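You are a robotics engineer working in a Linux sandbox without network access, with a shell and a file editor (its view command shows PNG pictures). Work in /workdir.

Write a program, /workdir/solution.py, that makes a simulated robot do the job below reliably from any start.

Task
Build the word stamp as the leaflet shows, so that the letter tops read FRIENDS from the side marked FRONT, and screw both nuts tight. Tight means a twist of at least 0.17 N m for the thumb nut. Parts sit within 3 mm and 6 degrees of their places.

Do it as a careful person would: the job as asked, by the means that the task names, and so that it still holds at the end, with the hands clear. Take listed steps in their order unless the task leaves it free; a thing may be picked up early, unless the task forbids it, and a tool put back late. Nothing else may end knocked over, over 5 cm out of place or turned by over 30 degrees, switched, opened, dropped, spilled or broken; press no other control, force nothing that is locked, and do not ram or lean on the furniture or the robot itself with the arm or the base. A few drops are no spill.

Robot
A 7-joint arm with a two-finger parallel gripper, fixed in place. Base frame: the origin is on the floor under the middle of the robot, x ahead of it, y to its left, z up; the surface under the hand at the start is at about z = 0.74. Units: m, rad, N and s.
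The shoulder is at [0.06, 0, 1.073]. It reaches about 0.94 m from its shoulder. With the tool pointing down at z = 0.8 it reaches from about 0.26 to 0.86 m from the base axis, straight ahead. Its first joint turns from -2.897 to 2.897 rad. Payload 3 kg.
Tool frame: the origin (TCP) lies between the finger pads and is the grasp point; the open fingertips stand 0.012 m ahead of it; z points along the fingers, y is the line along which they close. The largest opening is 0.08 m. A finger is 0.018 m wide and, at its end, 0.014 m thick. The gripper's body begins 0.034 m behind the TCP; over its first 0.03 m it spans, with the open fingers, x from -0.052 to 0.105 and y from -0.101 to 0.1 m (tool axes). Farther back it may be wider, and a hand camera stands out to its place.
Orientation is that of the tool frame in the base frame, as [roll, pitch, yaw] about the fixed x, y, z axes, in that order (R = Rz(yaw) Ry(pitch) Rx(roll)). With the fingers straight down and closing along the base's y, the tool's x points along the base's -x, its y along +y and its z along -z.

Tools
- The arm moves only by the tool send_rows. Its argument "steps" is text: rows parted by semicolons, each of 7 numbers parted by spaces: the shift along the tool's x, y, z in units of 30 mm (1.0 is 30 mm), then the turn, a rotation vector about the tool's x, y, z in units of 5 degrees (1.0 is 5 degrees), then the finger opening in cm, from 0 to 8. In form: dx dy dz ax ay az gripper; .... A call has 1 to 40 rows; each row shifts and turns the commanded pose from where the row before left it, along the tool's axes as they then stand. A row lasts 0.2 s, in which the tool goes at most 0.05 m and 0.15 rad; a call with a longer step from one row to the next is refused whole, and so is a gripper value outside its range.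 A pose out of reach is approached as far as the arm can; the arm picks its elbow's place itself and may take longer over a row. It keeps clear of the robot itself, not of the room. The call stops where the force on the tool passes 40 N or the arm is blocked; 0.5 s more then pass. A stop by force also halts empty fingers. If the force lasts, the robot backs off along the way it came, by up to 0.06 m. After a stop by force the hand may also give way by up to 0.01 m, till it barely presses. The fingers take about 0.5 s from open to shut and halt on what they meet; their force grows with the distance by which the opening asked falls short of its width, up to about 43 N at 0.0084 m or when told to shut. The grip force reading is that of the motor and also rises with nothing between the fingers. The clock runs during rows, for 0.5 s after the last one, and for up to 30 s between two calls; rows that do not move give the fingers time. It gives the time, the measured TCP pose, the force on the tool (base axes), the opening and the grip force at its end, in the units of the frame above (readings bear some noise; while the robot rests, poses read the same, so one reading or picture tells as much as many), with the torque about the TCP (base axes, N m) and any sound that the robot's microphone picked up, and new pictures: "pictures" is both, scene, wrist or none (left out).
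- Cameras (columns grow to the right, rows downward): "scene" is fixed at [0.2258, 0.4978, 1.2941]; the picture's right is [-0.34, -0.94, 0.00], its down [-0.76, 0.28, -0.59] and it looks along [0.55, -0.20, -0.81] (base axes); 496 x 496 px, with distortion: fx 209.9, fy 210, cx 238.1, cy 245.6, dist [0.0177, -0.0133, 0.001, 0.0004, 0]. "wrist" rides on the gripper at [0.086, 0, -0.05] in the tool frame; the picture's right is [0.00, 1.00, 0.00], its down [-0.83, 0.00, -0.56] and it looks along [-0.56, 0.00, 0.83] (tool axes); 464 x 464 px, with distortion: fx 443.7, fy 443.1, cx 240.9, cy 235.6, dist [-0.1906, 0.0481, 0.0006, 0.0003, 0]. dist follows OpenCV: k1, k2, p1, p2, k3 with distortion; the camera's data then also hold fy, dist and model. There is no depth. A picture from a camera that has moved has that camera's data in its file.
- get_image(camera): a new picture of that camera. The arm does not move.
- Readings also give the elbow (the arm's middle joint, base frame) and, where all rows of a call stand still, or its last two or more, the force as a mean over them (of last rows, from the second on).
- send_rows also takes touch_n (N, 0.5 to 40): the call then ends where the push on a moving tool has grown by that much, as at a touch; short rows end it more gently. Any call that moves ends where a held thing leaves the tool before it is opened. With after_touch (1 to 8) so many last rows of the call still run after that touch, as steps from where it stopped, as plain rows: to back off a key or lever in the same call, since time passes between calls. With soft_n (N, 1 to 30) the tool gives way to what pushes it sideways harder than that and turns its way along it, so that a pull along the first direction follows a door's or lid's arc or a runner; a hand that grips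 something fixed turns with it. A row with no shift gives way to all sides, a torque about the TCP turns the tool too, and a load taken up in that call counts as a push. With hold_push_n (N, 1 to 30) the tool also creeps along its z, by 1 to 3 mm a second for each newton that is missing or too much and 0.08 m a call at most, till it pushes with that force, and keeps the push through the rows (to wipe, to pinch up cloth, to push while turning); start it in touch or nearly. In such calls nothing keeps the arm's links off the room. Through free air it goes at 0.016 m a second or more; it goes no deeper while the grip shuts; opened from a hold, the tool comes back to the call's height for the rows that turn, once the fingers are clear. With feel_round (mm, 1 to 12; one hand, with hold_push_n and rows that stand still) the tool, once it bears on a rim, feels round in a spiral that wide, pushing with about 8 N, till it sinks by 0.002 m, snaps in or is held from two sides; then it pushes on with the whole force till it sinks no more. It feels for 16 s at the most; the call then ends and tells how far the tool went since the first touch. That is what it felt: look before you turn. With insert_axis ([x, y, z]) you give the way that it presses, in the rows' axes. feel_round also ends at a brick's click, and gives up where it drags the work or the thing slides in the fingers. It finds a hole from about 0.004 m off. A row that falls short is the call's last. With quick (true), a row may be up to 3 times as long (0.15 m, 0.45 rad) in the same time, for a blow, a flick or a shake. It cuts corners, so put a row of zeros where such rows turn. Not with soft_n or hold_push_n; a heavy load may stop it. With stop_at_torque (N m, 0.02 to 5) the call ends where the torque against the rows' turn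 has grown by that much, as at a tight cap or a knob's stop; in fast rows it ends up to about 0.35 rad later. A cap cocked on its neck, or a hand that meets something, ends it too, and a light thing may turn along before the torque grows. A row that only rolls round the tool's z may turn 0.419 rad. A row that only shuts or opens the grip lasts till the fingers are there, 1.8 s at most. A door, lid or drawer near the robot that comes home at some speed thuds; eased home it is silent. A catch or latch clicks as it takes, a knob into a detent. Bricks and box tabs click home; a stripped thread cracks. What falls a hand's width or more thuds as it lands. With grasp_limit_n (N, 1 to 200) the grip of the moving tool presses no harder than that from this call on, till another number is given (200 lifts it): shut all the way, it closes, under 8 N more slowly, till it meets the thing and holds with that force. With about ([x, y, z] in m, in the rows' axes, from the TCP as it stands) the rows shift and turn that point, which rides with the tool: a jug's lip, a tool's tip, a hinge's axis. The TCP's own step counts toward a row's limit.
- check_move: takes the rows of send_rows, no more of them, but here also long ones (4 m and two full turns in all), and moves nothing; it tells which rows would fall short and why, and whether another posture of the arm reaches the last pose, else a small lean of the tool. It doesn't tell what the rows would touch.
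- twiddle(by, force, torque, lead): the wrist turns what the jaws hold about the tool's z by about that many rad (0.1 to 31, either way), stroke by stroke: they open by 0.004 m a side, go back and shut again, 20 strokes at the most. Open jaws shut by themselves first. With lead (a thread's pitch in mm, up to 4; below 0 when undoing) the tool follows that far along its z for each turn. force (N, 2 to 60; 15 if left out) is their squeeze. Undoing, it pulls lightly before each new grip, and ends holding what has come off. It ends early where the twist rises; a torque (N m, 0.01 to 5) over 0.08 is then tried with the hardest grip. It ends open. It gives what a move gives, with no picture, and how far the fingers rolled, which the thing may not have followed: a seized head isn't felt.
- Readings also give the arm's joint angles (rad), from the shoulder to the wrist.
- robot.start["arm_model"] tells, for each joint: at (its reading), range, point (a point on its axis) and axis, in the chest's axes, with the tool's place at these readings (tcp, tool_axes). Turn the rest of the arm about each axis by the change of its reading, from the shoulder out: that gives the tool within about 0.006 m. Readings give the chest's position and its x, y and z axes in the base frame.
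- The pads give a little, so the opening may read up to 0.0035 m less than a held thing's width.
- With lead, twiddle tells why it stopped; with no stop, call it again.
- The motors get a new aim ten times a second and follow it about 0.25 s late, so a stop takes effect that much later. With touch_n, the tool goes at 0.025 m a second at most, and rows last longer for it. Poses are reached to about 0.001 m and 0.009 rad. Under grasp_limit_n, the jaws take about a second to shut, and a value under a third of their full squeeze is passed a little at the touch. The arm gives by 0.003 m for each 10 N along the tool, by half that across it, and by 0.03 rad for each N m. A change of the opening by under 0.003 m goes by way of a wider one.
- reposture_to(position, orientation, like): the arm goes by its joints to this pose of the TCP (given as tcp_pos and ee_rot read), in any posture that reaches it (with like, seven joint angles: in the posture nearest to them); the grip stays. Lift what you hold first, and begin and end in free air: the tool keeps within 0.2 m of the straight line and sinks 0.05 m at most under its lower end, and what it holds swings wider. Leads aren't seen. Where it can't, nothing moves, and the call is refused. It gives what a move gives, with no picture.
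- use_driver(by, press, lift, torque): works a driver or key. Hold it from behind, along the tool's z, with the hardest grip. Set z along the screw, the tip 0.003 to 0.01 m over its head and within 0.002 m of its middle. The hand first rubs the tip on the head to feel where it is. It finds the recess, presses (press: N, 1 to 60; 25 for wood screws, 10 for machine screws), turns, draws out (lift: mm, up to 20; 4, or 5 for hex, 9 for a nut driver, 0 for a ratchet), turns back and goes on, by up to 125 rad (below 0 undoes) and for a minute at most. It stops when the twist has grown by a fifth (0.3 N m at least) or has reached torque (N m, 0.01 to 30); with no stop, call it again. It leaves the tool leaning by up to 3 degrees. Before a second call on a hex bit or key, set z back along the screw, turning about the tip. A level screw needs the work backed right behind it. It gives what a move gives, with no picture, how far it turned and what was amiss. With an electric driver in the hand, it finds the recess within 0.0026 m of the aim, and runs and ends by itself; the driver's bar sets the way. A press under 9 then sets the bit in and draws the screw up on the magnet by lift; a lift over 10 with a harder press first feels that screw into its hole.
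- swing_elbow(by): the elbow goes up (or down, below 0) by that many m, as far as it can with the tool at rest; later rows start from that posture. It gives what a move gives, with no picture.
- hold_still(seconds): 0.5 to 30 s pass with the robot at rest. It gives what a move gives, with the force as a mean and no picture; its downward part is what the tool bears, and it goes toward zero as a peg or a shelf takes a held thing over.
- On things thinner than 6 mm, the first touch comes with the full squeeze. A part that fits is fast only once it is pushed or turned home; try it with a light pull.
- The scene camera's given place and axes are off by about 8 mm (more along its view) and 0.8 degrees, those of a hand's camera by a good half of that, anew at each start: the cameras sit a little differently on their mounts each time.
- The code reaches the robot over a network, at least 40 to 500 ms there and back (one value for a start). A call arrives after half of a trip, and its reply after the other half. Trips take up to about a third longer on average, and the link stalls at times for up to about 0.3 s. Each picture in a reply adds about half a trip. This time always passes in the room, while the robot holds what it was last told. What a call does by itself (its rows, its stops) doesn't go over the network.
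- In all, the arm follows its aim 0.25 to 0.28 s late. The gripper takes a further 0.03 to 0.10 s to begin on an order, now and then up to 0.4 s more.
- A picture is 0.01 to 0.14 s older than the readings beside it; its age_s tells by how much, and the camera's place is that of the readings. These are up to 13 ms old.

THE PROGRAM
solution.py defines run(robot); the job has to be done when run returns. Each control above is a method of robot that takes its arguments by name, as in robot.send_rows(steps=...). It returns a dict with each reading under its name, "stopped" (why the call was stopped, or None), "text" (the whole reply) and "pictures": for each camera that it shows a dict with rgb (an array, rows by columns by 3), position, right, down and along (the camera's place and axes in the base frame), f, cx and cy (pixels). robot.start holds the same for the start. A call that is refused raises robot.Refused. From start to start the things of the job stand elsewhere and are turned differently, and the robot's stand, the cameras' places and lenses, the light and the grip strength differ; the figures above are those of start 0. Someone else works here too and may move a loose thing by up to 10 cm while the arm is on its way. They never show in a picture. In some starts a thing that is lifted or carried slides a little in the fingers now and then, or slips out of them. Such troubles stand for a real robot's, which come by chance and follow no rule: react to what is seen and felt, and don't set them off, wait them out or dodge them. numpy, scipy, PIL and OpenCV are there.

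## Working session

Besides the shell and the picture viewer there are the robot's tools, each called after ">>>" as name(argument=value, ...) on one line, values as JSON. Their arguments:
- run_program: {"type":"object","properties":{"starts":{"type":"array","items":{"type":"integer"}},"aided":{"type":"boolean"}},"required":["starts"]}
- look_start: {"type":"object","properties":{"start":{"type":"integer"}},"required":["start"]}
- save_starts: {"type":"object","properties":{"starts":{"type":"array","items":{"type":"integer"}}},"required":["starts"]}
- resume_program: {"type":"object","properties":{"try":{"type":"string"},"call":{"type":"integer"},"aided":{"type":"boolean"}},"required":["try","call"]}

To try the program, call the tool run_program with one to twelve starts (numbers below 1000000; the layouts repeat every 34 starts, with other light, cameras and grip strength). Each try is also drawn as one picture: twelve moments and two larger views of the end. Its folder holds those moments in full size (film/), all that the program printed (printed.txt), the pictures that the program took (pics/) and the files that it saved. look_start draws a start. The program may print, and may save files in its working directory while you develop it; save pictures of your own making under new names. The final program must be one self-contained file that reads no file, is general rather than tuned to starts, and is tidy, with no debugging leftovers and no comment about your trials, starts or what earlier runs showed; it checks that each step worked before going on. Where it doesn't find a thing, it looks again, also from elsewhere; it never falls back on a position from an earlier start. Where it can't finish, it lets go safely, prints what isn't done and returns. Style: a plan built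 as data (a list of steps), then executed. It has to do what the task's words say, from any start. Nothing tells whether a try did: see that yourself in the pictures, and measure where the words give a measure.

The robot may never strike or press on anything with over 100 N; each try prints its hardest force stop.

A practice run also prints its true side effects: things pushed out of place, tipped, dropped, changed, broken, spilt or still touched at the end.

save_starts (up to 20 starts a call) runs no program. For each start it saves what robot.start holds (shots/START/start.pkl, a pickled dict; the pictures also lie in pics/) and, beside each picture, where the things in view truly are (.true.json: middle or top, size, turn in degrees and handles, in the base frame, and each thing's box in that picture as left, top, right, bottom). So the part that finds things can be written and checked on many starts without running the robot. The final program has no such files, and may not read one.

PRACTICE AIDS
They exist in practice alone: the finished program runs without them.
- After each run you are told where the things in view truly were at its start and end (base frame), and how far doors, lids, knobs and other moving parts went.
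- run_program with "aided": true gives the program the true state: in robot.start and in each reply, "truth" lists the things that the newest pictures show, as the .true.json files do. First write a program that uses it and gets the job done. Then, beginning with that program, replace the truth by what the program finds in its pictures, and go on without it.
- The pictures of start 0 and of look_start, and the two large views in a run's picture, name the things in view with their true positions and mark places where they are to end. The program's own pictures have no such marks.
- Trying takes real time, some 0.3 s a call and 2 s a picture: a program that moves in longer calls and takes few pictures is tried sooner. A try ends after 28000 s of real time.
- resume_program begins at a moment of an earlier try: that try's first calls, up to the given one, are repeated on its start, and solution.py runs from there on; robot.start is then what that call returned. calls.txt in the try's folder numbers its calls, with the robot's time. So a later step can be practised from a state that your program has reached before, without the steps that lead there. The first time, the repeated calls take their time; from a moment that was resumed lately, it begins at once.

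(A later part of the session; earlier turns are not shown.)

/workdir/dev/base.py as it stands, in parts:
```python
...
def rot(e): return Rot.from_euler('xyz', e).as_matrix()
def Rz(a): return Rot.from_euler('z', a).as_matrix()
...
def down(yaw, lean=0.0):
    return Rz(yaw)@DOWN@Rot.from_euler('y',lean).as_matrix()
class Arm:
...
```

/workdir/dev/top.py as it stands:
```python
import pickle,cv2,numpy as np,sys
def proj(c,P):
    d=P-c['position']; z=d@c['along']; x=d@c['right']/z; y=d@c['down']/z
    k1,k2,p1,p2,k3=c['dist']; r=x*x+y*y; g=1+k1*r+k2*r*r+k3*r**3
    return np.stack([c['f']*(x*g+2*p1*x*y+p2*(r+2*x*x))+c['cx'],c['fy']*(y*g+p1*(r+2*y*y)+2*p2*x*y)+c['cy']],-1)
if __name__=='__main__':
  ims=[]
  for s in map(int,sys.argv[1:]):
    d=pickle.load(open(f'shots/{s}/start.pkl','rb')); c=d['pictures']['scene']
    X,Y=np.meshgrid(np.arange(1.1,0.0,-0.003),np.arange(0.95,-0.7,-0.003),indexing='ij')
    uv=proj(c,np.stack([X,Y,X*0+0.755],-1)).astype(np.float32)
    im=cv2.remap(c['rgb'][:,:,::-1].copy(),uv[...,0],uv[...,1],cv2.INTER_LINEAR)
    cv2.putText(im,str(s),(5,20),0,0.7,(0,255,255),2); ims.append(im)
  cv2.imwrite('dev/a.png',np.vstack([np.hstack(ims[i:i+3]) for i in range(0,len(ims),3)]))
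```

```bash
cd /workdir; sed 's/the force on the tool changed by as much as was asked; the commanded pose now lies on the row.s line, as far along as the tool got/TOUCH/' runs/005_start14/printed.txt | cut -c1-420 | head -68 | grep -v "^chest\|^elbow"; ls runs/005_start14/pics
```

```text
go [ 0.4  -0.05  0.88] err mm [1.8 0.5 1.1] deg [ 0.    0.02 -0.01] F [0.7, 0.3, 0.2] gap 0.0299 q [0.574, -0.274, -0.826, 2.882, -0.438, 0.487, -1.41] t 3.5 None
{'stopped': None, 'text': 'every row is in reach', 'every row is in reach': '', 'pictures': {}}
{'stopped': None, 'text': 'would fall short: row 1, 2 (row 1: joint 4 at its end (1 is at the shoulder); short by 0.516 m and 0.0 rad; no clear posture reaches the last pose from here; it does with the tool turned by [0.0, -0.262, 0.454] rad about the base axes)', 'would fall short': 'row 1, 2 (row 1: joint 4 at its end (1 is at the shoulder); short by 0.516 m and 0.0 rad; no clear posture reaches the last pose from 
go [ 0.4  -0.05  0.88] err mm [1.8 0.6 1.2] deg [ 0.    0.02 -0.13] F [-0.6, -0.4, 0.1] gap 0.0299 q [0.574, -0.274, -0.826, 2.882, -0.438, 0.487, -1.41] t 5.3 None
go [ 0.4  -0.05  0.88] err mm [1.8 0.6 1.2] deg [ 0.    0.02 -0.13] F [0.4, -0.6, -0.2] gap 0.0299 q [0.574, -0.274, -0.826, 2.882, -0.438, 0.487, -1.41] t 6.6 None
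go [ 0.4  -0.05  0.88] err mm [1.8 0.6 1.2] deg [ 0.    0.02 -0.13] F [-0.5, -0.1, 0.4] gap 0.0299 q [0.574, -0.274, -0.826, 2.882, -0.438, 0.487, -1.41] t 8.0 None
go [ 0.4005 -0.05    0.88  ] err mm [1.  0.3 0.1] deg [ 0.    0.02 -0.13] F [-0.1, -0.1, 0.2] gap 0.0299 q [0.576, -0.271, -0.827, 2.883, -0.436, 0.483, -1.412] t 9.3 None
go [ 0.401 -0.05   0.88 ] err mm [0.5 0.3 0.2] deg [ 0.    0.02 -0.13] F [0.3, -0.1, 0.2] gap 0.0299 q [0.576, -0.271, -0.827, 2.883, -0.436, 0.483, -1.412] t 10.6 None
go [ 0.401  -0.0495  0.88  ] err mm [ 0.8 -0.2 -0.9] deg [ 0.    0.02 -0.13] F [0.3, 0.3, 1.2] gap 0.0299 q [0.578, -0.265, -0.829, 2.883, -0.433, 0.478, -1.414] t 11.9 None
go [ 0.401 -0.049  0.88 ] err mm [1.6 0.  0.3] deg [ 0.    0.02 -0.13] F [0.6, 0.4, -0.1] gap 0.0299 q [0.579, -0.267, -0.827, 2.882, -0.433, 0.482, -1.412] t 13.3 None
go [ 0.401 -0.049  0.881] err mm [ 1.6  0.  -0.7] deg [ 0.    0.02 -0.13] F [-0.3, 0.8, -0.3] gap 0.0299 q [0.579, -0.267, -0.827, 2.882, -0.433, 0.482, -1.412] t 14.6 None
go [ 0.4  -0.05  0.84] err mm [ 0.2 -0.6 -0.5] deg [-0.   -0.09 -0.13] F [-0.2, 0.3, 0.3] gap 0.0299 q [0.733, -0.066, -0.932, 2.897, -0.187, 0.288, -1.588] t 16.0 None
go [ 0.4   -0.05   0.735] err mm [-1.   0.4 17.4] deg [ 0.    0.02 -0.13] F [-0.3, -0.5, 0.4] gap 0.0299 q [0.321, 0.374, -0.227, 2.733, 1.072, 0.093, -2.531] t 23.1 stopped in row 31: TOUCH
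PROBE 0 0 [0.399, -0.0496, 0.7524] [ 0.    0.02 -0.13] [-0.3, -0.5, 0.4] [0.03, 0.01, -0.01]
time_s: 23.1
tcp_pos: [0.399, -0.0496, 0.7524]
ee_rot: [-3.142, 0.0, -1.573]
wrist_force: [-0.3, -0.5, 0.4]
moment: [0.03, 0.01, -0.01]
finger_gap: 0.0299
finger_force: 0.0
joint angles: [0.321, 0.374, -0.227, 2.733, 1.072, 0.093, -2.531]
joints allow a turn about the tool's z of: [4.712, -2.793]
stopped in row 31: TOUCH
go [ 0.4  -0.05  0.84] err mm [-0.7 -3.1  0. ] deg [-0.11 -0.02  0.27] F [0.9, 0.6, -0.4] gap 0.0299 q [0.805, -0.08, -1.025, 2.897, -0.239, 0.295, -1.564] t 24.6 None
go [ 0.4  -0.05  0.84] err mm [0.  2.1 0.3] deg [0.28 0.09 0.13] F [-0.5, 0.4, 1.1] gap 0.0299 q [1.229, -0.244, -1.543, 2.84, 0.227, 0.428, -2.084] t 26.4 None
go [ 0.4   -0.05   0.735] err mm [ 0.  -0.3 19.8] deg [-0.   -0.19  0.15] F [0.6, -0.3, 0.8] gap 0.0299 q [1.991, -0.476, -2.391, 2.782, -0.012, 0.15, -1.997] t 33.4 stopped in row 31: TOUCH
PROBE -20 0 [0.4, -0.0503, 0.7548] [-0.   -0.19  0.15] [0.6, -0.3, 0.8] [0.0, 0.01, 0.02]
go [ 0.4  -0.05  0.84] err mm [-1.  -0.8 -0.6] deg [-0.18  0.09 -0.27] F [-0.6, 0.2, 0.2] gap 0.0299 q [1.216, -0.229, -1.529, 2.843, 0.25, 0.422, -2.098] t 34.8 None
go [ 0.4  -0.05  0.84] err mm [ 0.2 -0.1  1. ] deg [-0.21 -0.08  0.06] F [-1.5, 0.7, -0.6] gap 0.0299 q [1.265, -0.358, -1.679, 2.796, 0.25, 0.524, -2.185] t 36.4 None
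go [ 0.4   -0.05   0.735] err mm [ 1.3  1.4 20.1] deg [0.08 0.08 0.03] F [-0.8, -0.3, 3.1] gap 0.0299 q [1.794, -0.586, -2.279, 2.73, 0.065, 0.284, -2.15] t 43.1 stopped in row 30: the force on the tool passed its limit at 40 N (the readings are from after the stop); the commanded pose is now the measured one
PROBE -30 0 [0.4013, -0.0486, 0.7551] [0.08 0.08 0.03] [-0.8, -0.3, 3.1] [0.03, -0.04, -0.01]
go [ 0.4  -0.05  0.84] err mm [-1.1 -1.9 -2.5] deg [-0.03  0.18  0.09] F [0.0, 1.0, 0.7] gap 0.0299 q [1.286, -0.375, -1.717, 2.794, 0.216, 0.518, -2.171] t 44.4 None
go [ 0.4  -0.05  0.84] err mm [ 0.  -0.4  1.2] deg [ 0.28 -0.16  0.08] F [0.1, 0.0, 0.1] gap 0.0299 q [1.279, -0.506, -1.803, 2.74, 0.213, 0.635, -2.232] t 45.9 None
go [ 0.4   -0.05   0.735] err mm [ 1.1  2.5 29.1] deg [ 0.22 -0.07  0.16] F [0.0, -1.0, 0.8] gap 0.0299 q [1.637, -0.677, -2.208, 2.681, 0.105, 0.44, -2.251] t 52.5 stopped in row 28: TOUCH
PROBE -40 0 [0.4011, -0.0475, 0.7641] [ 0.22 -0.07  0.16] [0.0, -1.0, 0.8] [-0.01, 0.0, -0.01]
go [ 0.4  -0.05  0.84] err mm [ 0.4 -0.5 -1.6] deg [-0.7  -0.03 -0.03] F [-0.7, -0.5, -0.5] gap 0.0299 q [1.297, -0.496, -1.812, 2.745, 0.215, 0.616, -2.229] t 53.7 None
go [ 0.4  -0.05  0.84] err mm [-0.4  0.4  0.5] deg [ 0.31 -0.06 -0.14] F [0.0, -0.4, 1.0] gap 0.0299 q [1.297, -0.63, -1.904, 2.681, 0.213, 0.745, -2.283] t 55.2 None
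go [ 0.4   -0.05   0.735] err mm [-0.3  0.6 46.9] deg [ 0.19 -0.06 -0.14] F [0.0, -0.5, 0.3] gap 0.0299 q [1.506, -0.749, -2.154, 2.634, 0.138, 0.623, -2.314] t 60.4 stopped in row 22: TOUCH
PROBE -50 0 [0.3997, -0.0494, 0.7819] [ 0.19 -0.06 -0.14] [0.0, -0.5, 0.3] [0.03, -0.03, -0.01]
go [ 0.4  -0.05  0.84] err mm [ 0.2 -2.  -1.1] deg [-0.09  0.21 -0.17] F [-0.6, 0.8, 0.5] gap 0.0299 q [1.309, -0.621, -1.915, 2.676, 0.216, 0.747, -2.285] t 61.7 None
go [ 0.4  -0.05  0.84] err mm [ 0.2  1.7 -0.4] deg [ 0.11 -0.26  0.46] F [0.7, -0.3, 0.7] gap 0.0299 q [0.759, 0.024, -0.73, 2.787, -1.101, 0.675, -0.55] t 65.1 None
go [ 0.4   -0.05   0.735] err mm [ 0.9  1.4 20.2] deg [0.11 0.03 0.08] F [-0.4, 0.2, -1.0] gap 0.0299 q [0.731, 0.44, -0.681, 2.686, -1.136, 0.372, -0.365] t 71.7 stopped in row 30: TOUCH
PROBE 35 0 [0.4009, -0.0486, 0.7552] [0.11 0.03 0.08] [-0.4, 0.2, -1.0] [0.0, 0.06, 0.02]
go [ 0.4  -0.05  0.84] err mm [ 1.  -1.5 -0.6] deg [ 0.34 -0.08 -0.36] F [0.2, 0.5, -0.3] gap 0.0299 q [0.75, 0.031, -0.73, 2.782, -1.091, 0.672, -0.557] t 72.9 None
go [ 0.4  -0.05  0.84] err mm [-1.1  0.3  1.3] deg [-0.32 -0.43  0.02] F [0.0, 0.1, 0.0] gap 0.0299 q [0.81, 0.091, -0.67, 2.752, -1.121, 0.829, -0.433] t 74.4 None
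go [ 0.4   -0.05   0.735] err mm [-2.4 -0.1 20.2] deg [-0.21  0.31 -0.03] F [-0.1, 0.7, -0.8] gap 0.0299 q [0.78, 0.478, -0.62, 2.655, -1.124, 0.56, -0.281] t 81.3 stopped in row 31: TOUCH
PROBE 45 0 [0.3976, -0.0501, 0.7552] [-0.21  0.31 -0.03] [-0.1, 0.7, -0.8] [0.0, -0.03, 0.01]
go [ 0.4  -0.05  0.84] err mm [-0.8  1.6  1.2] deg [0.19 0.23 0.39] F [-0.9, -0.8, -0.1] gap 0.0299 q [0.817, 0.089, -0.677, 2.752, -1.11, 0.824, -0.454] t 82.4 None
go [ 0.4  -0.05  0.84] err mm [ 1.3 -0.6  0. ] deg [-0.18 -0.35 -0.2 ] F [0.1, -0.7, 0.1] gap 0.0299 q [0.866, 0.199, -0.628, 2.7, -1.093, 0.955, -0.363] t 84.0 None
go [ 0.4   -0.05   0.735] err mm [ 0.2 -1.8 21.6] deg [ 0.28  0.05 -0.26] F [-0.6, -0.5, -0.4] gap 0.0299 q [0.82, 0.539, -0.567, 2.604, -1.077, 0.726, -0.237] t 90.7 stopped in row 30: TOUCH
PROBE 55 0 [0.4002, -0.0518, 0.7566] [ 0.28  0.05 -0.26] [-0.6, -0.5, -0.4] [0.02, 0.0, -0.03]
go [ 0.4  -0.05  0.84] err mm [ 0.6 -0.6  0.1] deg [-0.12 -0.05 -0.05] F [0.2, -0.4, -0.9] gap 0.0299 q [0.869, 0.197, -0.632, 2.702, -1.093, 0.953, -0.37] t 91.8 None
go [ 0.4  -0.05  0.84] err mm [-0.6  0.9 -0.1] deg [ 0.08 -0.09  0.23] F [0.2, 0.0, 0.2] gap 0.0299 q [0.918, 0.307, -0.585, 2.653, -1.059, 1.077, -0.311] t 93.4 None
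go [ 0.4   -0.05   0.735] err mm [ 0.5 -0.3 33.3] deg [-0.09  0.26  0.13] F [-0.2, 0.1, 1.1] gap 0.0299 q [0.88, 0.586, -0.529, 2.559, -1.023, 0.915, -0.222] t 99.5 stopped in row 26: TOUCH
PROBE 65 0 [0.4005, -0.0503, 0.7683] [-0.09  0.26  0.13] [-0.2, 0.1, 1.1] [-0.01, 0.02, 0.0]
go [ 0.4  -0.05  0.84] err mm [-0.7  1.6 -0.1] deg [ 0.08  0.04 -0.27] F [-0.3, -0.1, 0.6] gap 0.0299 q [0.925, 0.309, -0.59, 2.649, -1.047, 1.079, -0.316] t 100.8 None
go [ 0.4  -0.05  0.84] err mm [-0.3 -0.2  0.1] deg [-0.   -0.07 -0.16] F [1.0, 0.7, 0.1] gap 0.0299 q [0.962, 0.433, -0.555, 2.594, -1.016, 1.197, -0.271] t 102.3 None
go [ 0.4   -0.05   0.735] err mm [ 0.3 -3.3 43.5] deg [ 0.11 -0.05  0.02] F [0.7, -0.3, -0.1] gap 0.0299 q [0.923, 0.658, -0.506, 2.51, -0.979, 1.07, -0.202] t 107.6 stopped in row 23: TOUCH
PROBE 75 0 [0.4003, -0.0533, 0.7785] [ 0.11 -0.05  0.02] [0.7, -0.3, -0.1] [0.0, -0.03, 0.01]
go [ 0.4  -0.05  0.84] err mm [-2.9  1.3  0.9] deg [-0.17 -0.08  0.13] F [0.0, 0.0, 0.0] gap 0.0299 q [0.976, 0.431, -0.559, 2.599, -1.011, 1.201, -0.269] t 108.7 None
go [ 0.4  -0.05  0.84] err mm [2.9 0.4 0. ] deg [-0.4  -0.09 -0.18] F [0.0, -0.7, 0.0] gap 0.0299 q [-1.265, 0.168, 0.838, 2.69, -2.304, -0.028, 0.284] t 113.8 None
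go [ 0.4   -0.05   0.735] err mm [ 0.1 -0.6 26.5] deg [ 0.    0.31 -0.13] F [-0.4, 0.3, 0.6] gap 0.0299 q [-1.241, 0.531, 0.754, 2.641, -2.456, 0.253, 0.267] t 120.3 stopped in row 29: TOUCH
PROBE 0 20 [0.4001, -0.0506, 0.7615] [ 0.    0.31 -0.13] [-0.4, 0.3, 0.6] [0.02, 0.02, 0.0]
go [ 0.4  -0.05  0.84] err mm [1.1 0.9 0.3] deg [ 0.   -0.43  0.27] F [-0.4, -0.8, -0.6] gap 0.0299 q [-1.318, 0.176, 0.888, 2.688, -2.344, -0.028, 0.314] t 122.2 None
000_scene.json
000_scene.png
000_wrist.json
000_wrist.png
014_scene.json
014_scene.png
026_scene.json
026_scene.png
046_scene.json
046_scene.png
```

View /workdir/runs/005_start14/film.png

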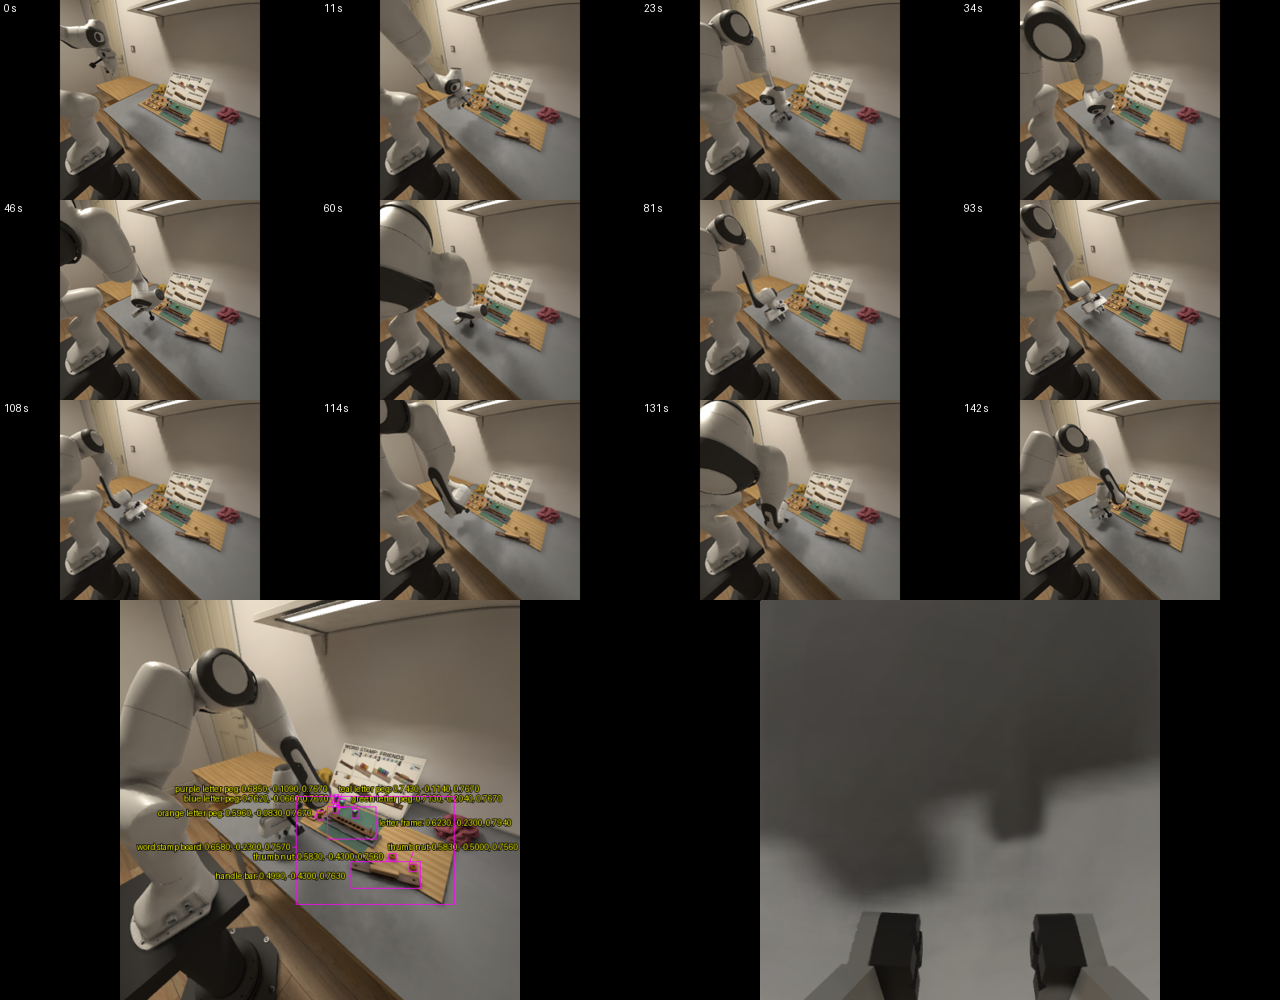

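```bash
cd /workdir; cat >> dev/base.py <<'E'
class Kin:
    def __init__(s, start):
        m=start['arm_model']; C=np.array(start['chest axes']).T; o=np.array(start['chest position'])
        s.at=np.array(m['at']); s.lim=np.array(m['range'])
        s.pt=np.array(m['point'])@C.T+o; s.ax=np.array(m['axis'])@C.T; s.ax/=np.linalg.norm(s.ax,axis=1)[:,None]
        s.p0=C@np.array(m['tcp'])+o; s.R0=Rot.from_matrix(C@np.array(m['tool_axes']).T).as_matrix()
    def fk(s,q):
        n=len(q); R=np.tile(np.eye(3),(n,1,1)); t=np.zeros((n,3)); P=[];A=[]
        for i in range(7):
            P.append(R@s.pt[i]+t); A.append(R@s.ax[i])
            Ri=Rot.from_rotvec(np.outer(q[:,i]-s.at[i],s.ax[i])).as_matrix()
            t=t+np.einsum('nij,nj->ni',R,s.pt[i]-Ri@s.pt[i]); R=R@Ri
        return R@s.p0+t,R@s.R0,np.stack(P,1),np.stack(A,1)
    def ik(s,p,R):
        n=len(p); q=np.tile([0,0.5,0,1.9,0,0.8,0.],(n,1))
        q[:,0]=np.arctan2(p[:,1],p[:,0])
        yaw=np.arctan2(-R[:,0,1],R[:,1,1]); mid=s.lim[6].mean()
        q[:,6]=(q[:,0]-yaw-mid+np.pi)%(2*np.pi)-np.pi+mid
        w=np.array([0,0,1,0,0.3,0,0.])
        for it in range(40):
            pp,RR,P,A=s.fk(q)
            e=np.hstack([p-pp,0.3*Rot.from_matrix(R@RR.transpose(0,2,1)).as_rotvec()])
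            J=np.concatenate([np.cross(A,pp[:,None]-P),0.3*A],2).transpose(0,2,1)
            W=w*(1e-3 if it<20 else 0); lam=2e-3 if it<20 else 1e-4
            H=J.transpose(0,2,1)@J+np.diag(W+lam)
            dq=np.linalg.solve(H,(np.einsum('nij,ni->nj',J,e)-W*q)[...,None])[...,0]
            dq*=np.minimum(1,0.4/np.maximum(abs(dq).max(1),1e-9))[:,None]
            q=np.clip(q+dq,s.lim[:,0]+0.05,s.lim[:,1]-0.05); q[:,3]=np.maximum(q[:,3],0.55)
        return q,np.linalg.norm(e,axis=1)
def jump(a,K,p,R,pic=True):
    q,e=K.ik(np.array([p]),np.array([R]))
    if e[0]>0.002: print('unreachable',p,e); return
    t0=a.last['time_s']
    try: r=a.r.reposture_to(position=list(map(float,p)),orientation=Rot.from_matrix(R).as_euler('xyz').tolist(),like=q[0].tolist())
    except a.r.Refused as ex: print('refused',ex); return
    a.last=r; a.p=np.array(p); a.R=R
    print('jump dt %.1f'%(r['time_s']-t0),np.round((np.array(r['tcp_pos'])-p)*1e3,1),np.round(np.degrees(Rot.from_matrix(rot(r['ee_rot'])@R.T).as_rotvec()),2),np.round(q[0],2),np.round(r['joint angles']-q[0],2),r['stopped'])
    if pic:
        g=a.r.get_image(camera='wrist'); LOG.append(g)
LOG=[]
def viewpose(target,yaw,dist,lean=0.0):
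    R=down(np.radians(yaw),np.radians(lean))
    cam=np.array(target)-dist*(R@np.array([-0.56,0,0.828]))
    return cam-R@np.array([0.086,0,-0.05]),R
E
cat dev/base.py > solution.py; cat >> solution.py <<'E'
def run(robot):
    a=Arm(robot); K=Kin(robot.start)
    F=np.array([0.568,0.384,0.79]); u=np.array([1,-1,0])/2**.5
    V=[(F,45,0.27,25),(F,135,0.25,10),(F,200,0.25,0),(F,-45,0.25,10),(F,45,0.27,-15),(F+0.06*u,45,0.19,25),(F-0.06*u,45,0.19,25),(F+0.05*u,45,0.22,-25),(F-0.05*u,45,0.22,-25),(F,135,0.22,-15),(F,-45,0.22,-15)]
    H=np.array([0.648,0.477,0.77])
    V+=[(H,36,0.28,10),(H,126,0.25,0),(H,-54,0.25,0),(H,36,0.28,-15)]
    N=np.array([0.697,0.223,0.756])
    V+=[(N,20,0.19,20),(N,100,0.19,-15),(N,-60,0.19,-15),(N,20,0.22,-30)]
    P=np.array([0.541, 0.212, 0.76])
    V+=[(P,54,0.18,30),(P,-36,0.18,-15),(P,144,0.18,-15),(P,100,0.18,0),(P,10,0.2,-20),(P,190,0.18,-10)]
    for v in V: jump(a,K,*viewpose(*v))
    print(a.last['text']); print(LOG[-1]['text'],LOG[-1].keys())
    pickle.dump(LOG,open('log.pkl','wb'))
E
```

```text
(no output)
```

>>> run_program(starts=[0])

```text
start 0: the program ran to its end; ended at 93 s after 50 calls; force stops 0; side effects: none; picture: runs/006_start0/film.png
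truly, at the start (base frame, m): red letter peg middle [0.541, 0.212, 0.758], turned -36.0 degrees; orange letter peg middle [0.503, 0.516, 0.767], turned -114.0 degrees; yellow letter peg middle [0.467, 0.483, 0.767], turned 7.0 degrees; green letter peg middle [0.388, 0.716, 0.767], turned -106.0 degrees; teal letter peg middle [0.363, 0.297, 0.758], turned 132.0 degrees; blue letter peg middle [0.504, 0.671, 0.767], turned -28.0 degrees; purple letter peg middle [0.249, 0.581, 0.767], turned -62.0 degrees; handle bar middle [0.648, 0.477, 0.765], turned 126.0 degrees; thumb nut middle [0.697, 0.223, 0.756], turned -4.0 degrees; thumb nut middle [0.73, 0.165, 0.756], turned 135.0 degrees; letter frame middle [0.568, 0.384, 0.794], turned -45.0 degrees
truly, at the end (base frame, m): red letter peg middle [0.541, 0.212, 0.758], turned -36.0 degrees; orange letter peg middle [0.503, 0.516, 0.767], turned -114.0 degrees; yellow letter peg middle [0.467, 0.483, 0.767], turned 7.0 degrees; green letter peg middle [0.388, 0.716, 0.767], turned -106.0 degrees; teal letter peg middle [0.363, 0.297, 0.758], turned 132.0 degrees; blue letter peg middle [0.504, 0.671, 0.767], turned -28.0 degrees; purple letter peg middle [0.249, 0.581, 0.767], turned -62.0 degrees; handle bar middle [0.648, 0.477, 0.765], turned 126.0 degrees; letter frame middle [0.568, 0.384, 0.794], turned -45.0 degrees; word stamp board middle [0.593, 0.409, 0.757], turned -45.0 degrees; pink letter peg middle [0.339, 0.542, 0.767], turned -45.0 degrees; word stamp leaflet middle [0.793, 0.579, 0.873], turned -45.0 degrees; grey letter peg middle [0.389, 0.591, 0.767], turned -45.0 degrees
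 [ 0.14  0.09 -0.12] [ 0.86  0.45 -0.06  1.89 -0.32  0.84  1.82] [ 0.03  0.   -0.03 -0.    0.02 -0.   -0.01] None
jump dt 3.3 [0.6 0.4 0.1] [ 0.05 -0.22 -0.08] [0.68 0.78 0.   1.16 0.01 1.38 0.05] [-0.03  0.    0.04  0.   -0.03 -0.    0.02] None
jump dt 3.1 [0.1 0.5 0.4] [ 0.05 -0.07  0.03] [ 0.61  0.82  0.    1.21 -0.    1.12 -1.59] [-0.02  0.    0.04 -0.   -0.03 -0.    0.02] None
jump dt 5.3 [-0.1  0.2  0.5] [ 0.05 -0.07  0.11] [ 0.75  0.84  0.    1.16 -0.    1.14  1.69] [ 0.02 -0.   -0.02  0.    0.02 -0.   -0.01] None
jump dt 3.1 [-0.1  0.7  0.2] [-0.06 -0.06 -0.12] [ 0.7   0.36 -0.01  2.06 -0.03  0.46  0.09] [ 0.    0.    0.   -0.   -0.01  0.    0.01] None
jump dt 2.4 [ 0.   0.1 -0.1] [ 0.12 -0.08 -0.17] [ 0.34  0.93 -0.    1.13 -0.    1.43 -0.01] [ 0.01 -0.   -0.01  0.    0.01 -0.   -0.  ] None
jump dt 3.3 [0.4 0.1 0.2] [-0.12  0.07  0.04] [ 0.15  0.64  0.08  1.74  0.31  0.78 -1.75] [-0.03  0.    0.03 -0.   -0.03 -0.    0.02] None
jump dt 5.7 [0.3 0.8 0.3] [-0.15  0.01  0.01] [ 0.52  0.63 -0.08  1.75 -0.31  0.77  1.73] [ 0.01  0.   -0.01 -0.    0.01  0.   -0.  ] None
jump dt 3.3 [-0.1  1.2  0.2] [-0.    0.1   0.05] [ 0.31  0.42  0.02  2.42 -0.01 -0.22 -0.01] [-0.   -0.    0.01 -0.    0.03  0.   -0.03] None
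jump dt 2.9 [-0.4  0.5  0.6] [0.09 0.16 0.08] [ 0.54  0.59 -0.03  1.77 -0.2   1.27 -0.32] [-0.02 -0.    0.02 -0.   -0.01  0.    0.  ] None
jump dt 3.6 [0.5 0.9 0.3] [ 0.06 -0.06  0.01] [ 0.58  0.25 -0.09  2.42 -0.56  0.41  1.63] [ 0.02  0.   -0.02 -0.    0.01 -0.   -0.01] None
jump dt 6.4 [0.5 0.7 0.3] [-0.22  0.03 -0.04] [ 0.26  0.41  0.05  2.11  0.27  0.81 -2.41] [-0.    0.    0.   -0.   -0.    0.    0.01] None
jump dt 2.3 [-0.2  0.3 -0.1] [-0.08 -0.22  0.3 ] [ 0.39  0.28  0.    2.32 -0.    0.54 -1.36] [ 0.02 -0.   -0.02  0.    0.   -0.   -0.01] None
jump dt 4.0 [0.4 0.8 0.2] [ 0.3   0.06 -0.12] [ 0.85  0.17 -0.5   2.67 -0.71 -0.02  0.91] [ 0.03  0.   -0.02  0.01  0.06 -0.01 -0.04] None
jump dt 6.2 [-0.1  0.5 -0.2] [ 0.09 -0.01 -0.1 ] [ 0.38  0.42  0.01  2.06  0.05  0.83 -2.96] [-0.04  0.    0.04  0.   -0.02 -0.    0.02] None
time_s: 92.6
tcp_pos: [0.5722, 0.218, 0.8548]
ee_rot: [-3.14, 0.174, 0.173]
wrist_force: [0.4, -1.5, -0.3]
moment: [0.03, 0.01, -0.02]
finger_gap: 0.08
finger_force: 0.1
joint angles: [0.344, 0.424, 0.051, 2.061, 0.024, 0.827, -2.941]
elbow: [0.2506, 0.0727, 1.3277]
chest position: [-0.0001, -0.0, 1.0729]
chest axes: [[1.0, 0.0, 0.0], [0.0, 1.0, 0.0], [0.0, 0.0, 1.0]]
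taken dict_keys(['stopped', 'text', 'taken', 'pictures'])
```

```bash
cd /workdir; ls runs/*_start0 | tail; head -c 1800 $(ls -d runs/*_start0 | tail -1)/printed.txt
```

```text
solution.py

runs/006_start0:
calls.txt
film
film.png
log.pkl
pics
printed.txt
solution.py
jump dt 2.6 [-0.5  0.5 -0.9] [-0.15 -0.26  0.03] [ 0.67  0.71 -0.01  1.22 -0.05  1.64 -0.11] [-0.02 -0.    0.03  0.01 -0.02 -0.01  0.01] None
jump dt 2.8 [-0.3 -0.1  0.6] [-0.08 -0.2   0.04] [ 0.67  0.39 -0.03  1.85 -0.21  0.88 -1.58] [-0.03 -0.    0.04  0.   -0.02  0.    0.02] None
jump dt 2.7 [ 0.1 -0.1 -0.3] [-0.16  0.18 -0.  ] [ 0.62  0.55  0.    1.61 -0.    0.98 -2.87] [-0.    0.    0.   -0.   -0.    0.01  0.  ] None
jump dt 6.5 [0.  0.1 0.1] [-0.17 -0.12  0.17] [0.62 0.39 0.03 1.84 0.2  0.94 1.31] [ 0.03 -0.   -0.03  0.    0.01  0.   -0.01] None
jump dt 3.1 [0.5 0.3 0.3] [ 0.15 -0.03 -0.08] [ 0.61  0.06  0.01  2.46  0.12  0.36 -0.27] [-0.07  0.    0.07 -0.   -0.01 -0.    0.  ] None
jump dt 3.2 [ 0.1 -0.8  0. ] [ 0.08 -0.19  0.11] [ 0.6   0.89 -0.02  1.12 -0.07  1.56 -0.18] [ 0.01 -0.01 -0.02  0.01  0.01 -0.01 -0.01] None
jump dt 2.0 [ 0.  -0.   0.3] [ 0.08 -0.19  0.11] [ 0.75  0.82 -0.    1.23 -0.01  1.52 -0.03] [-0.01 -0.    0.02  0.   -0.01 -0.01  0.01] None
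jump dt 3.6 [-0.2  0.6  0.5] [ 0.05 -0.08 -0.23] [ 0.31  0.25  0.28  2.43  0.51  0.04 -0.72] [ 0.   -0.    0.    0.   -0.   -0.    0.01] None
jump dt 1.7 [ 0.3  0.4 -0.1] [ 0.05 -0.01 -0.09] [ 0.58  0.21  0.15  2.52  0.12 -0.03 -0.19] [ 0.01  0.   -0.01 -0.   -0.01 -0.    0.01] None
jump dt 3.4 [ 0.   0.4 -0. ] [-0.02  0.03 -0.08] [ 0.44  0.54  0.05  1.74  0.27  0.97 -2.04] [-0.01  0.    0.02  0.   -0.01 -0.    0.01] None
jump dt 6.1 [0.5 0.4 0.5] [ 0.14  0.09 -0.12] [ 0.86  0.45 -0.06  1.89 -0.32  0.84  1.82] [ 0.03  0.   -0.03 -0.    0.02 -0.   -0.01] None
jump dt 3.3 [0.6 0.4 0.1] [ 0.05 -0.22 -0.08] [0.68 0.78 0.   1.16 0.01 1.38 0.05] [-0.03  0.    0.04  0.   -0.03 -0.    0.02] None
jump dt 3.1 [0.1 0.5 0.4] [ 0.05 -0.07  0.03] [ 0.61  0.82  0.    1.21 -0.    1.12 -1.59] [-0.02  0.    0.04 -0.   -0.03 -
```

```bash
cd /workdir; python3 - <<'E'
import pickle,cv2,numpy as np
L=[g['pictures']['wrist'] for g in pickle.load(open('runs/006_start0/log.pkl','rb'))]
def crop(i,r,sc,dx=0,dy=0):
    im=L[i]['rgb'][235+dy-r:235+dy+r,240+dx-r:240+dx+r,::-1]; im=cv2.resize(im,None,fx=sc,fy=sc,interpolation=cv2.INTER_CUBIC)
    cv2.putText(im,str(i),(2,14),0,0.5,(0,255,255),1); return im
cv2.imwrite('dev/a.png',np.vstack([np.hstack([crop(i,65,3) for i in r]) for r in ([15,16,17,18],[19,20,21,22],[23,24,24,24])]))
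cv2.imwrite('dev/b.png',np.vstack([np.hstack([crop(i,220,1.2) for i in r]) for r in ([5,7,9],[2,12,14])]))
E
```

```text
(no output)
```

View /workdir/dev/a.png

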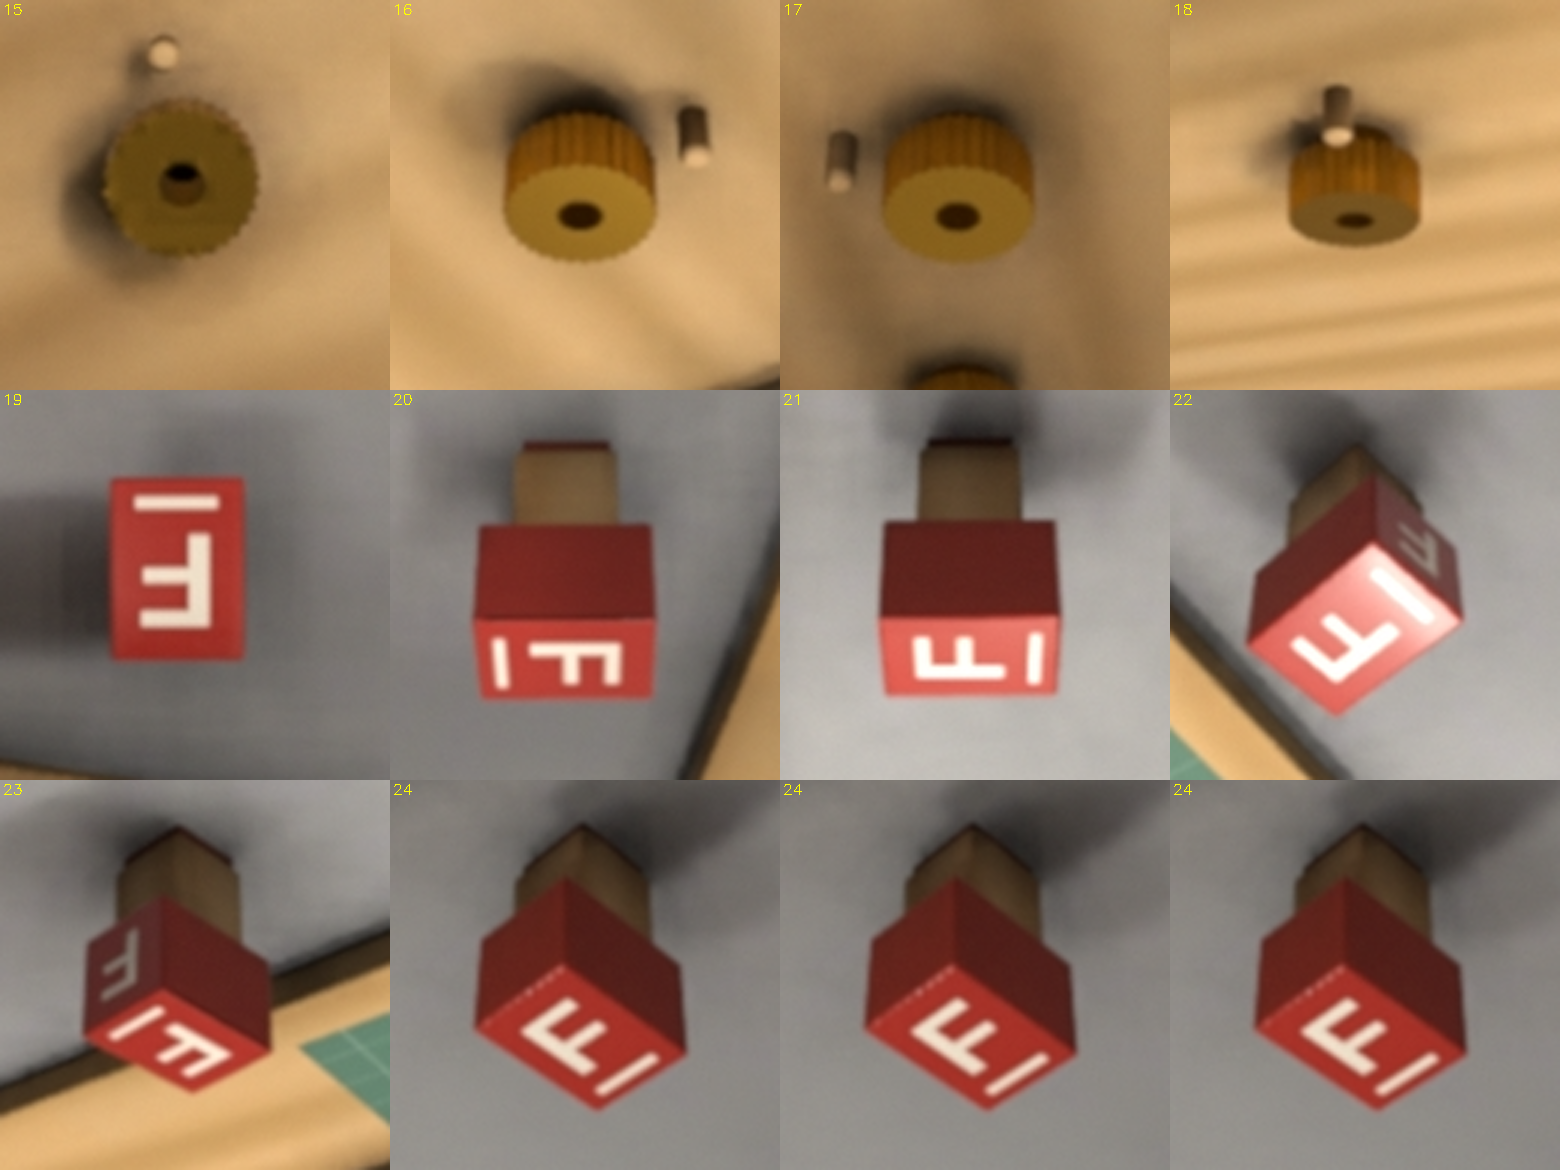

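View /workdir/dev/b.png

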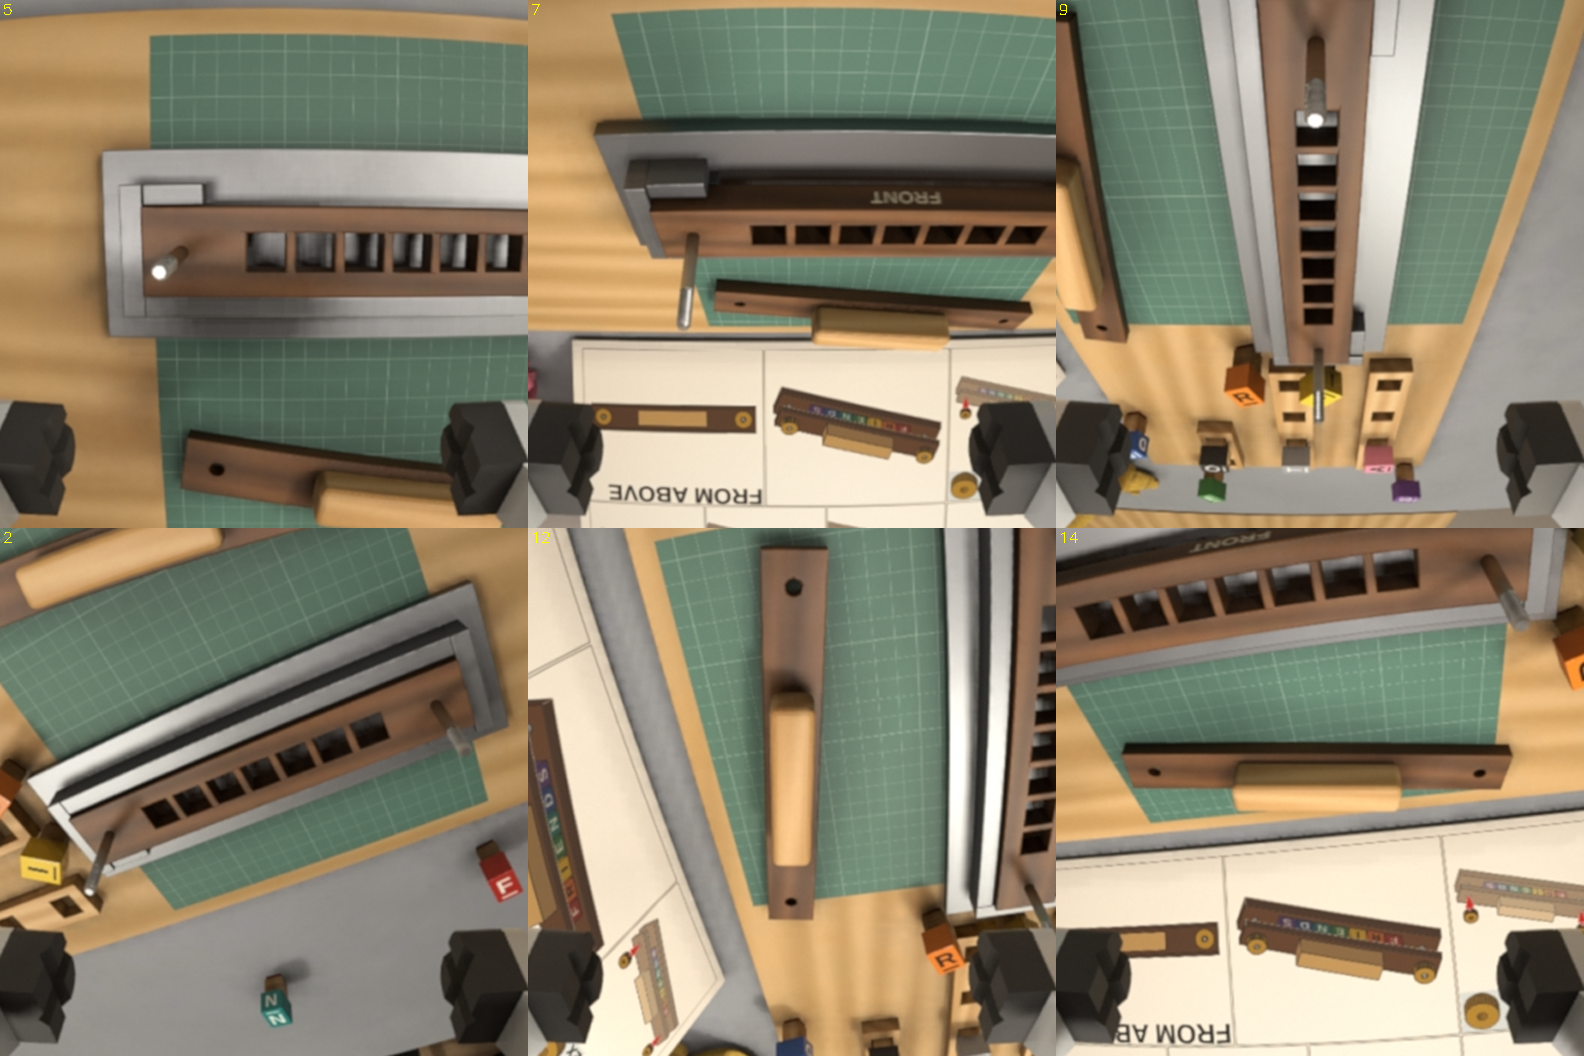

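```bash
cd /workdir; python3 - <<'E'
import pickle,cv2,numpy as np,json,sys
sys.path.insert(0,'dev')
from top import proj
from base import *
ims=[]
def add(c,rgb,p,R):
    uv=proj(c,p+R@np.array([0.02,0,-0.05])); d=np.linalg.norm(p-c['position']); r=int(0.16*c['f']/d)
    im=cv2.getRectSubPix(rgb,(2*r,2*r),tuple(map(float,uv))); im=cv2.resize(im,(400,400),interpolation=cv2.INTER_CUBIC); ims.append(im)
L=[]
for s in range(34):
    d=pickle.load(open(f'shots/{s}/start.pkl','rb')); c=d['pictures']['scene']; p=np.array(d['tcp_pos'])
    uv=proj(c,p)
    if (uv>60).all() and (uv<440).all(): L.append((np.linalg.norm(p-c['position'])/c['f'],s))
for _,s in sorted(L)[:6]:
    d=pickle.load(open(f'shots/{s}/start.pkl','rb')); c=d['pictures']['scene']
    add(c,c['rgb'][:,:,::-1].copy(),np.array(d['tcp_pos']),rot(d['ee_rot']))
for n,l in (('026',-40),('046',65)):
    c={k:np.array(v) for k,v in json.load(open(f'runs/005_start14/pics/{n}_scene.json')).items()}
    add(c,cv2.imread(f'runs/005_start14/pics/{n}_scene.png'),np.array([0.4,-0.05,0.84]),down(np.pi/2,np.radians(l)))
cv2.imwrite('dev/a.png',np.vstack([np.hstack(ims[:4]),np.hstack(ims[4:8])]))
# ranges in the frame's axes
U=[];H=[];N=[]
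fr={}
for s in range(34):
    T=json.load(open(f'shots/{s}/pics/000_scene.true.json'))['things']+json.load(open(f'shots/{s}/pics/000_wrist.true.json'))['things']
    D={t['name']:t for t in T}
    if 'letter frame' in D: o=np.array(D['letter frame']['centre']);y=D['letter frame']['yaw']
    elif 'pink letter peg' in D: y=D['pink letter peg']['yaw']; o=np.array(D['pink letter peg']['centre'])-Rz(np.radians(y))@[-0.2735,-0.05,0]
    else: continue
    for t in T:
        w=Rz(-np.radians(y))@(np.array(t['centre'])-o)
        n=t['name'].split()[0]
        if n in 'red orange yellow green teal blue purple'.split(): U.append(w)
        if n=='handle':H.append(w)
        if n=='thumb':N.append(w)
    if 'word stamp leaflet' in D: print(s,D['word stamp leaflet'],Rz(-np.radians(y))@(np.array(D['word stamp leaflet']['centre'])-o))
for A in (U,H,N): print(np.min(A,0).round(3),np.max(A,0).round(3))
E
```

```text
25 {'name': 'word stamp leaflet', 'centre': [0.917, -0.115, 0.873], 'size': [0.42, 0.193, 0.265], 'yaw': -86.0, 'tilt': 0, 'foot_top_z': [0.74, 1.005], 'box': [-11, 345, 340, 488]} [-0.015  0.294  0.079]
[-0.471 -0.27  -0.045] [0.145 0.185 0.   ]
[-0.031 -0.152 -0.032] [ 0.352  0.122 -0.002]
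[ 0.181 -0.056 -0.038] [ 0.29  -0.009 -0.011]
```

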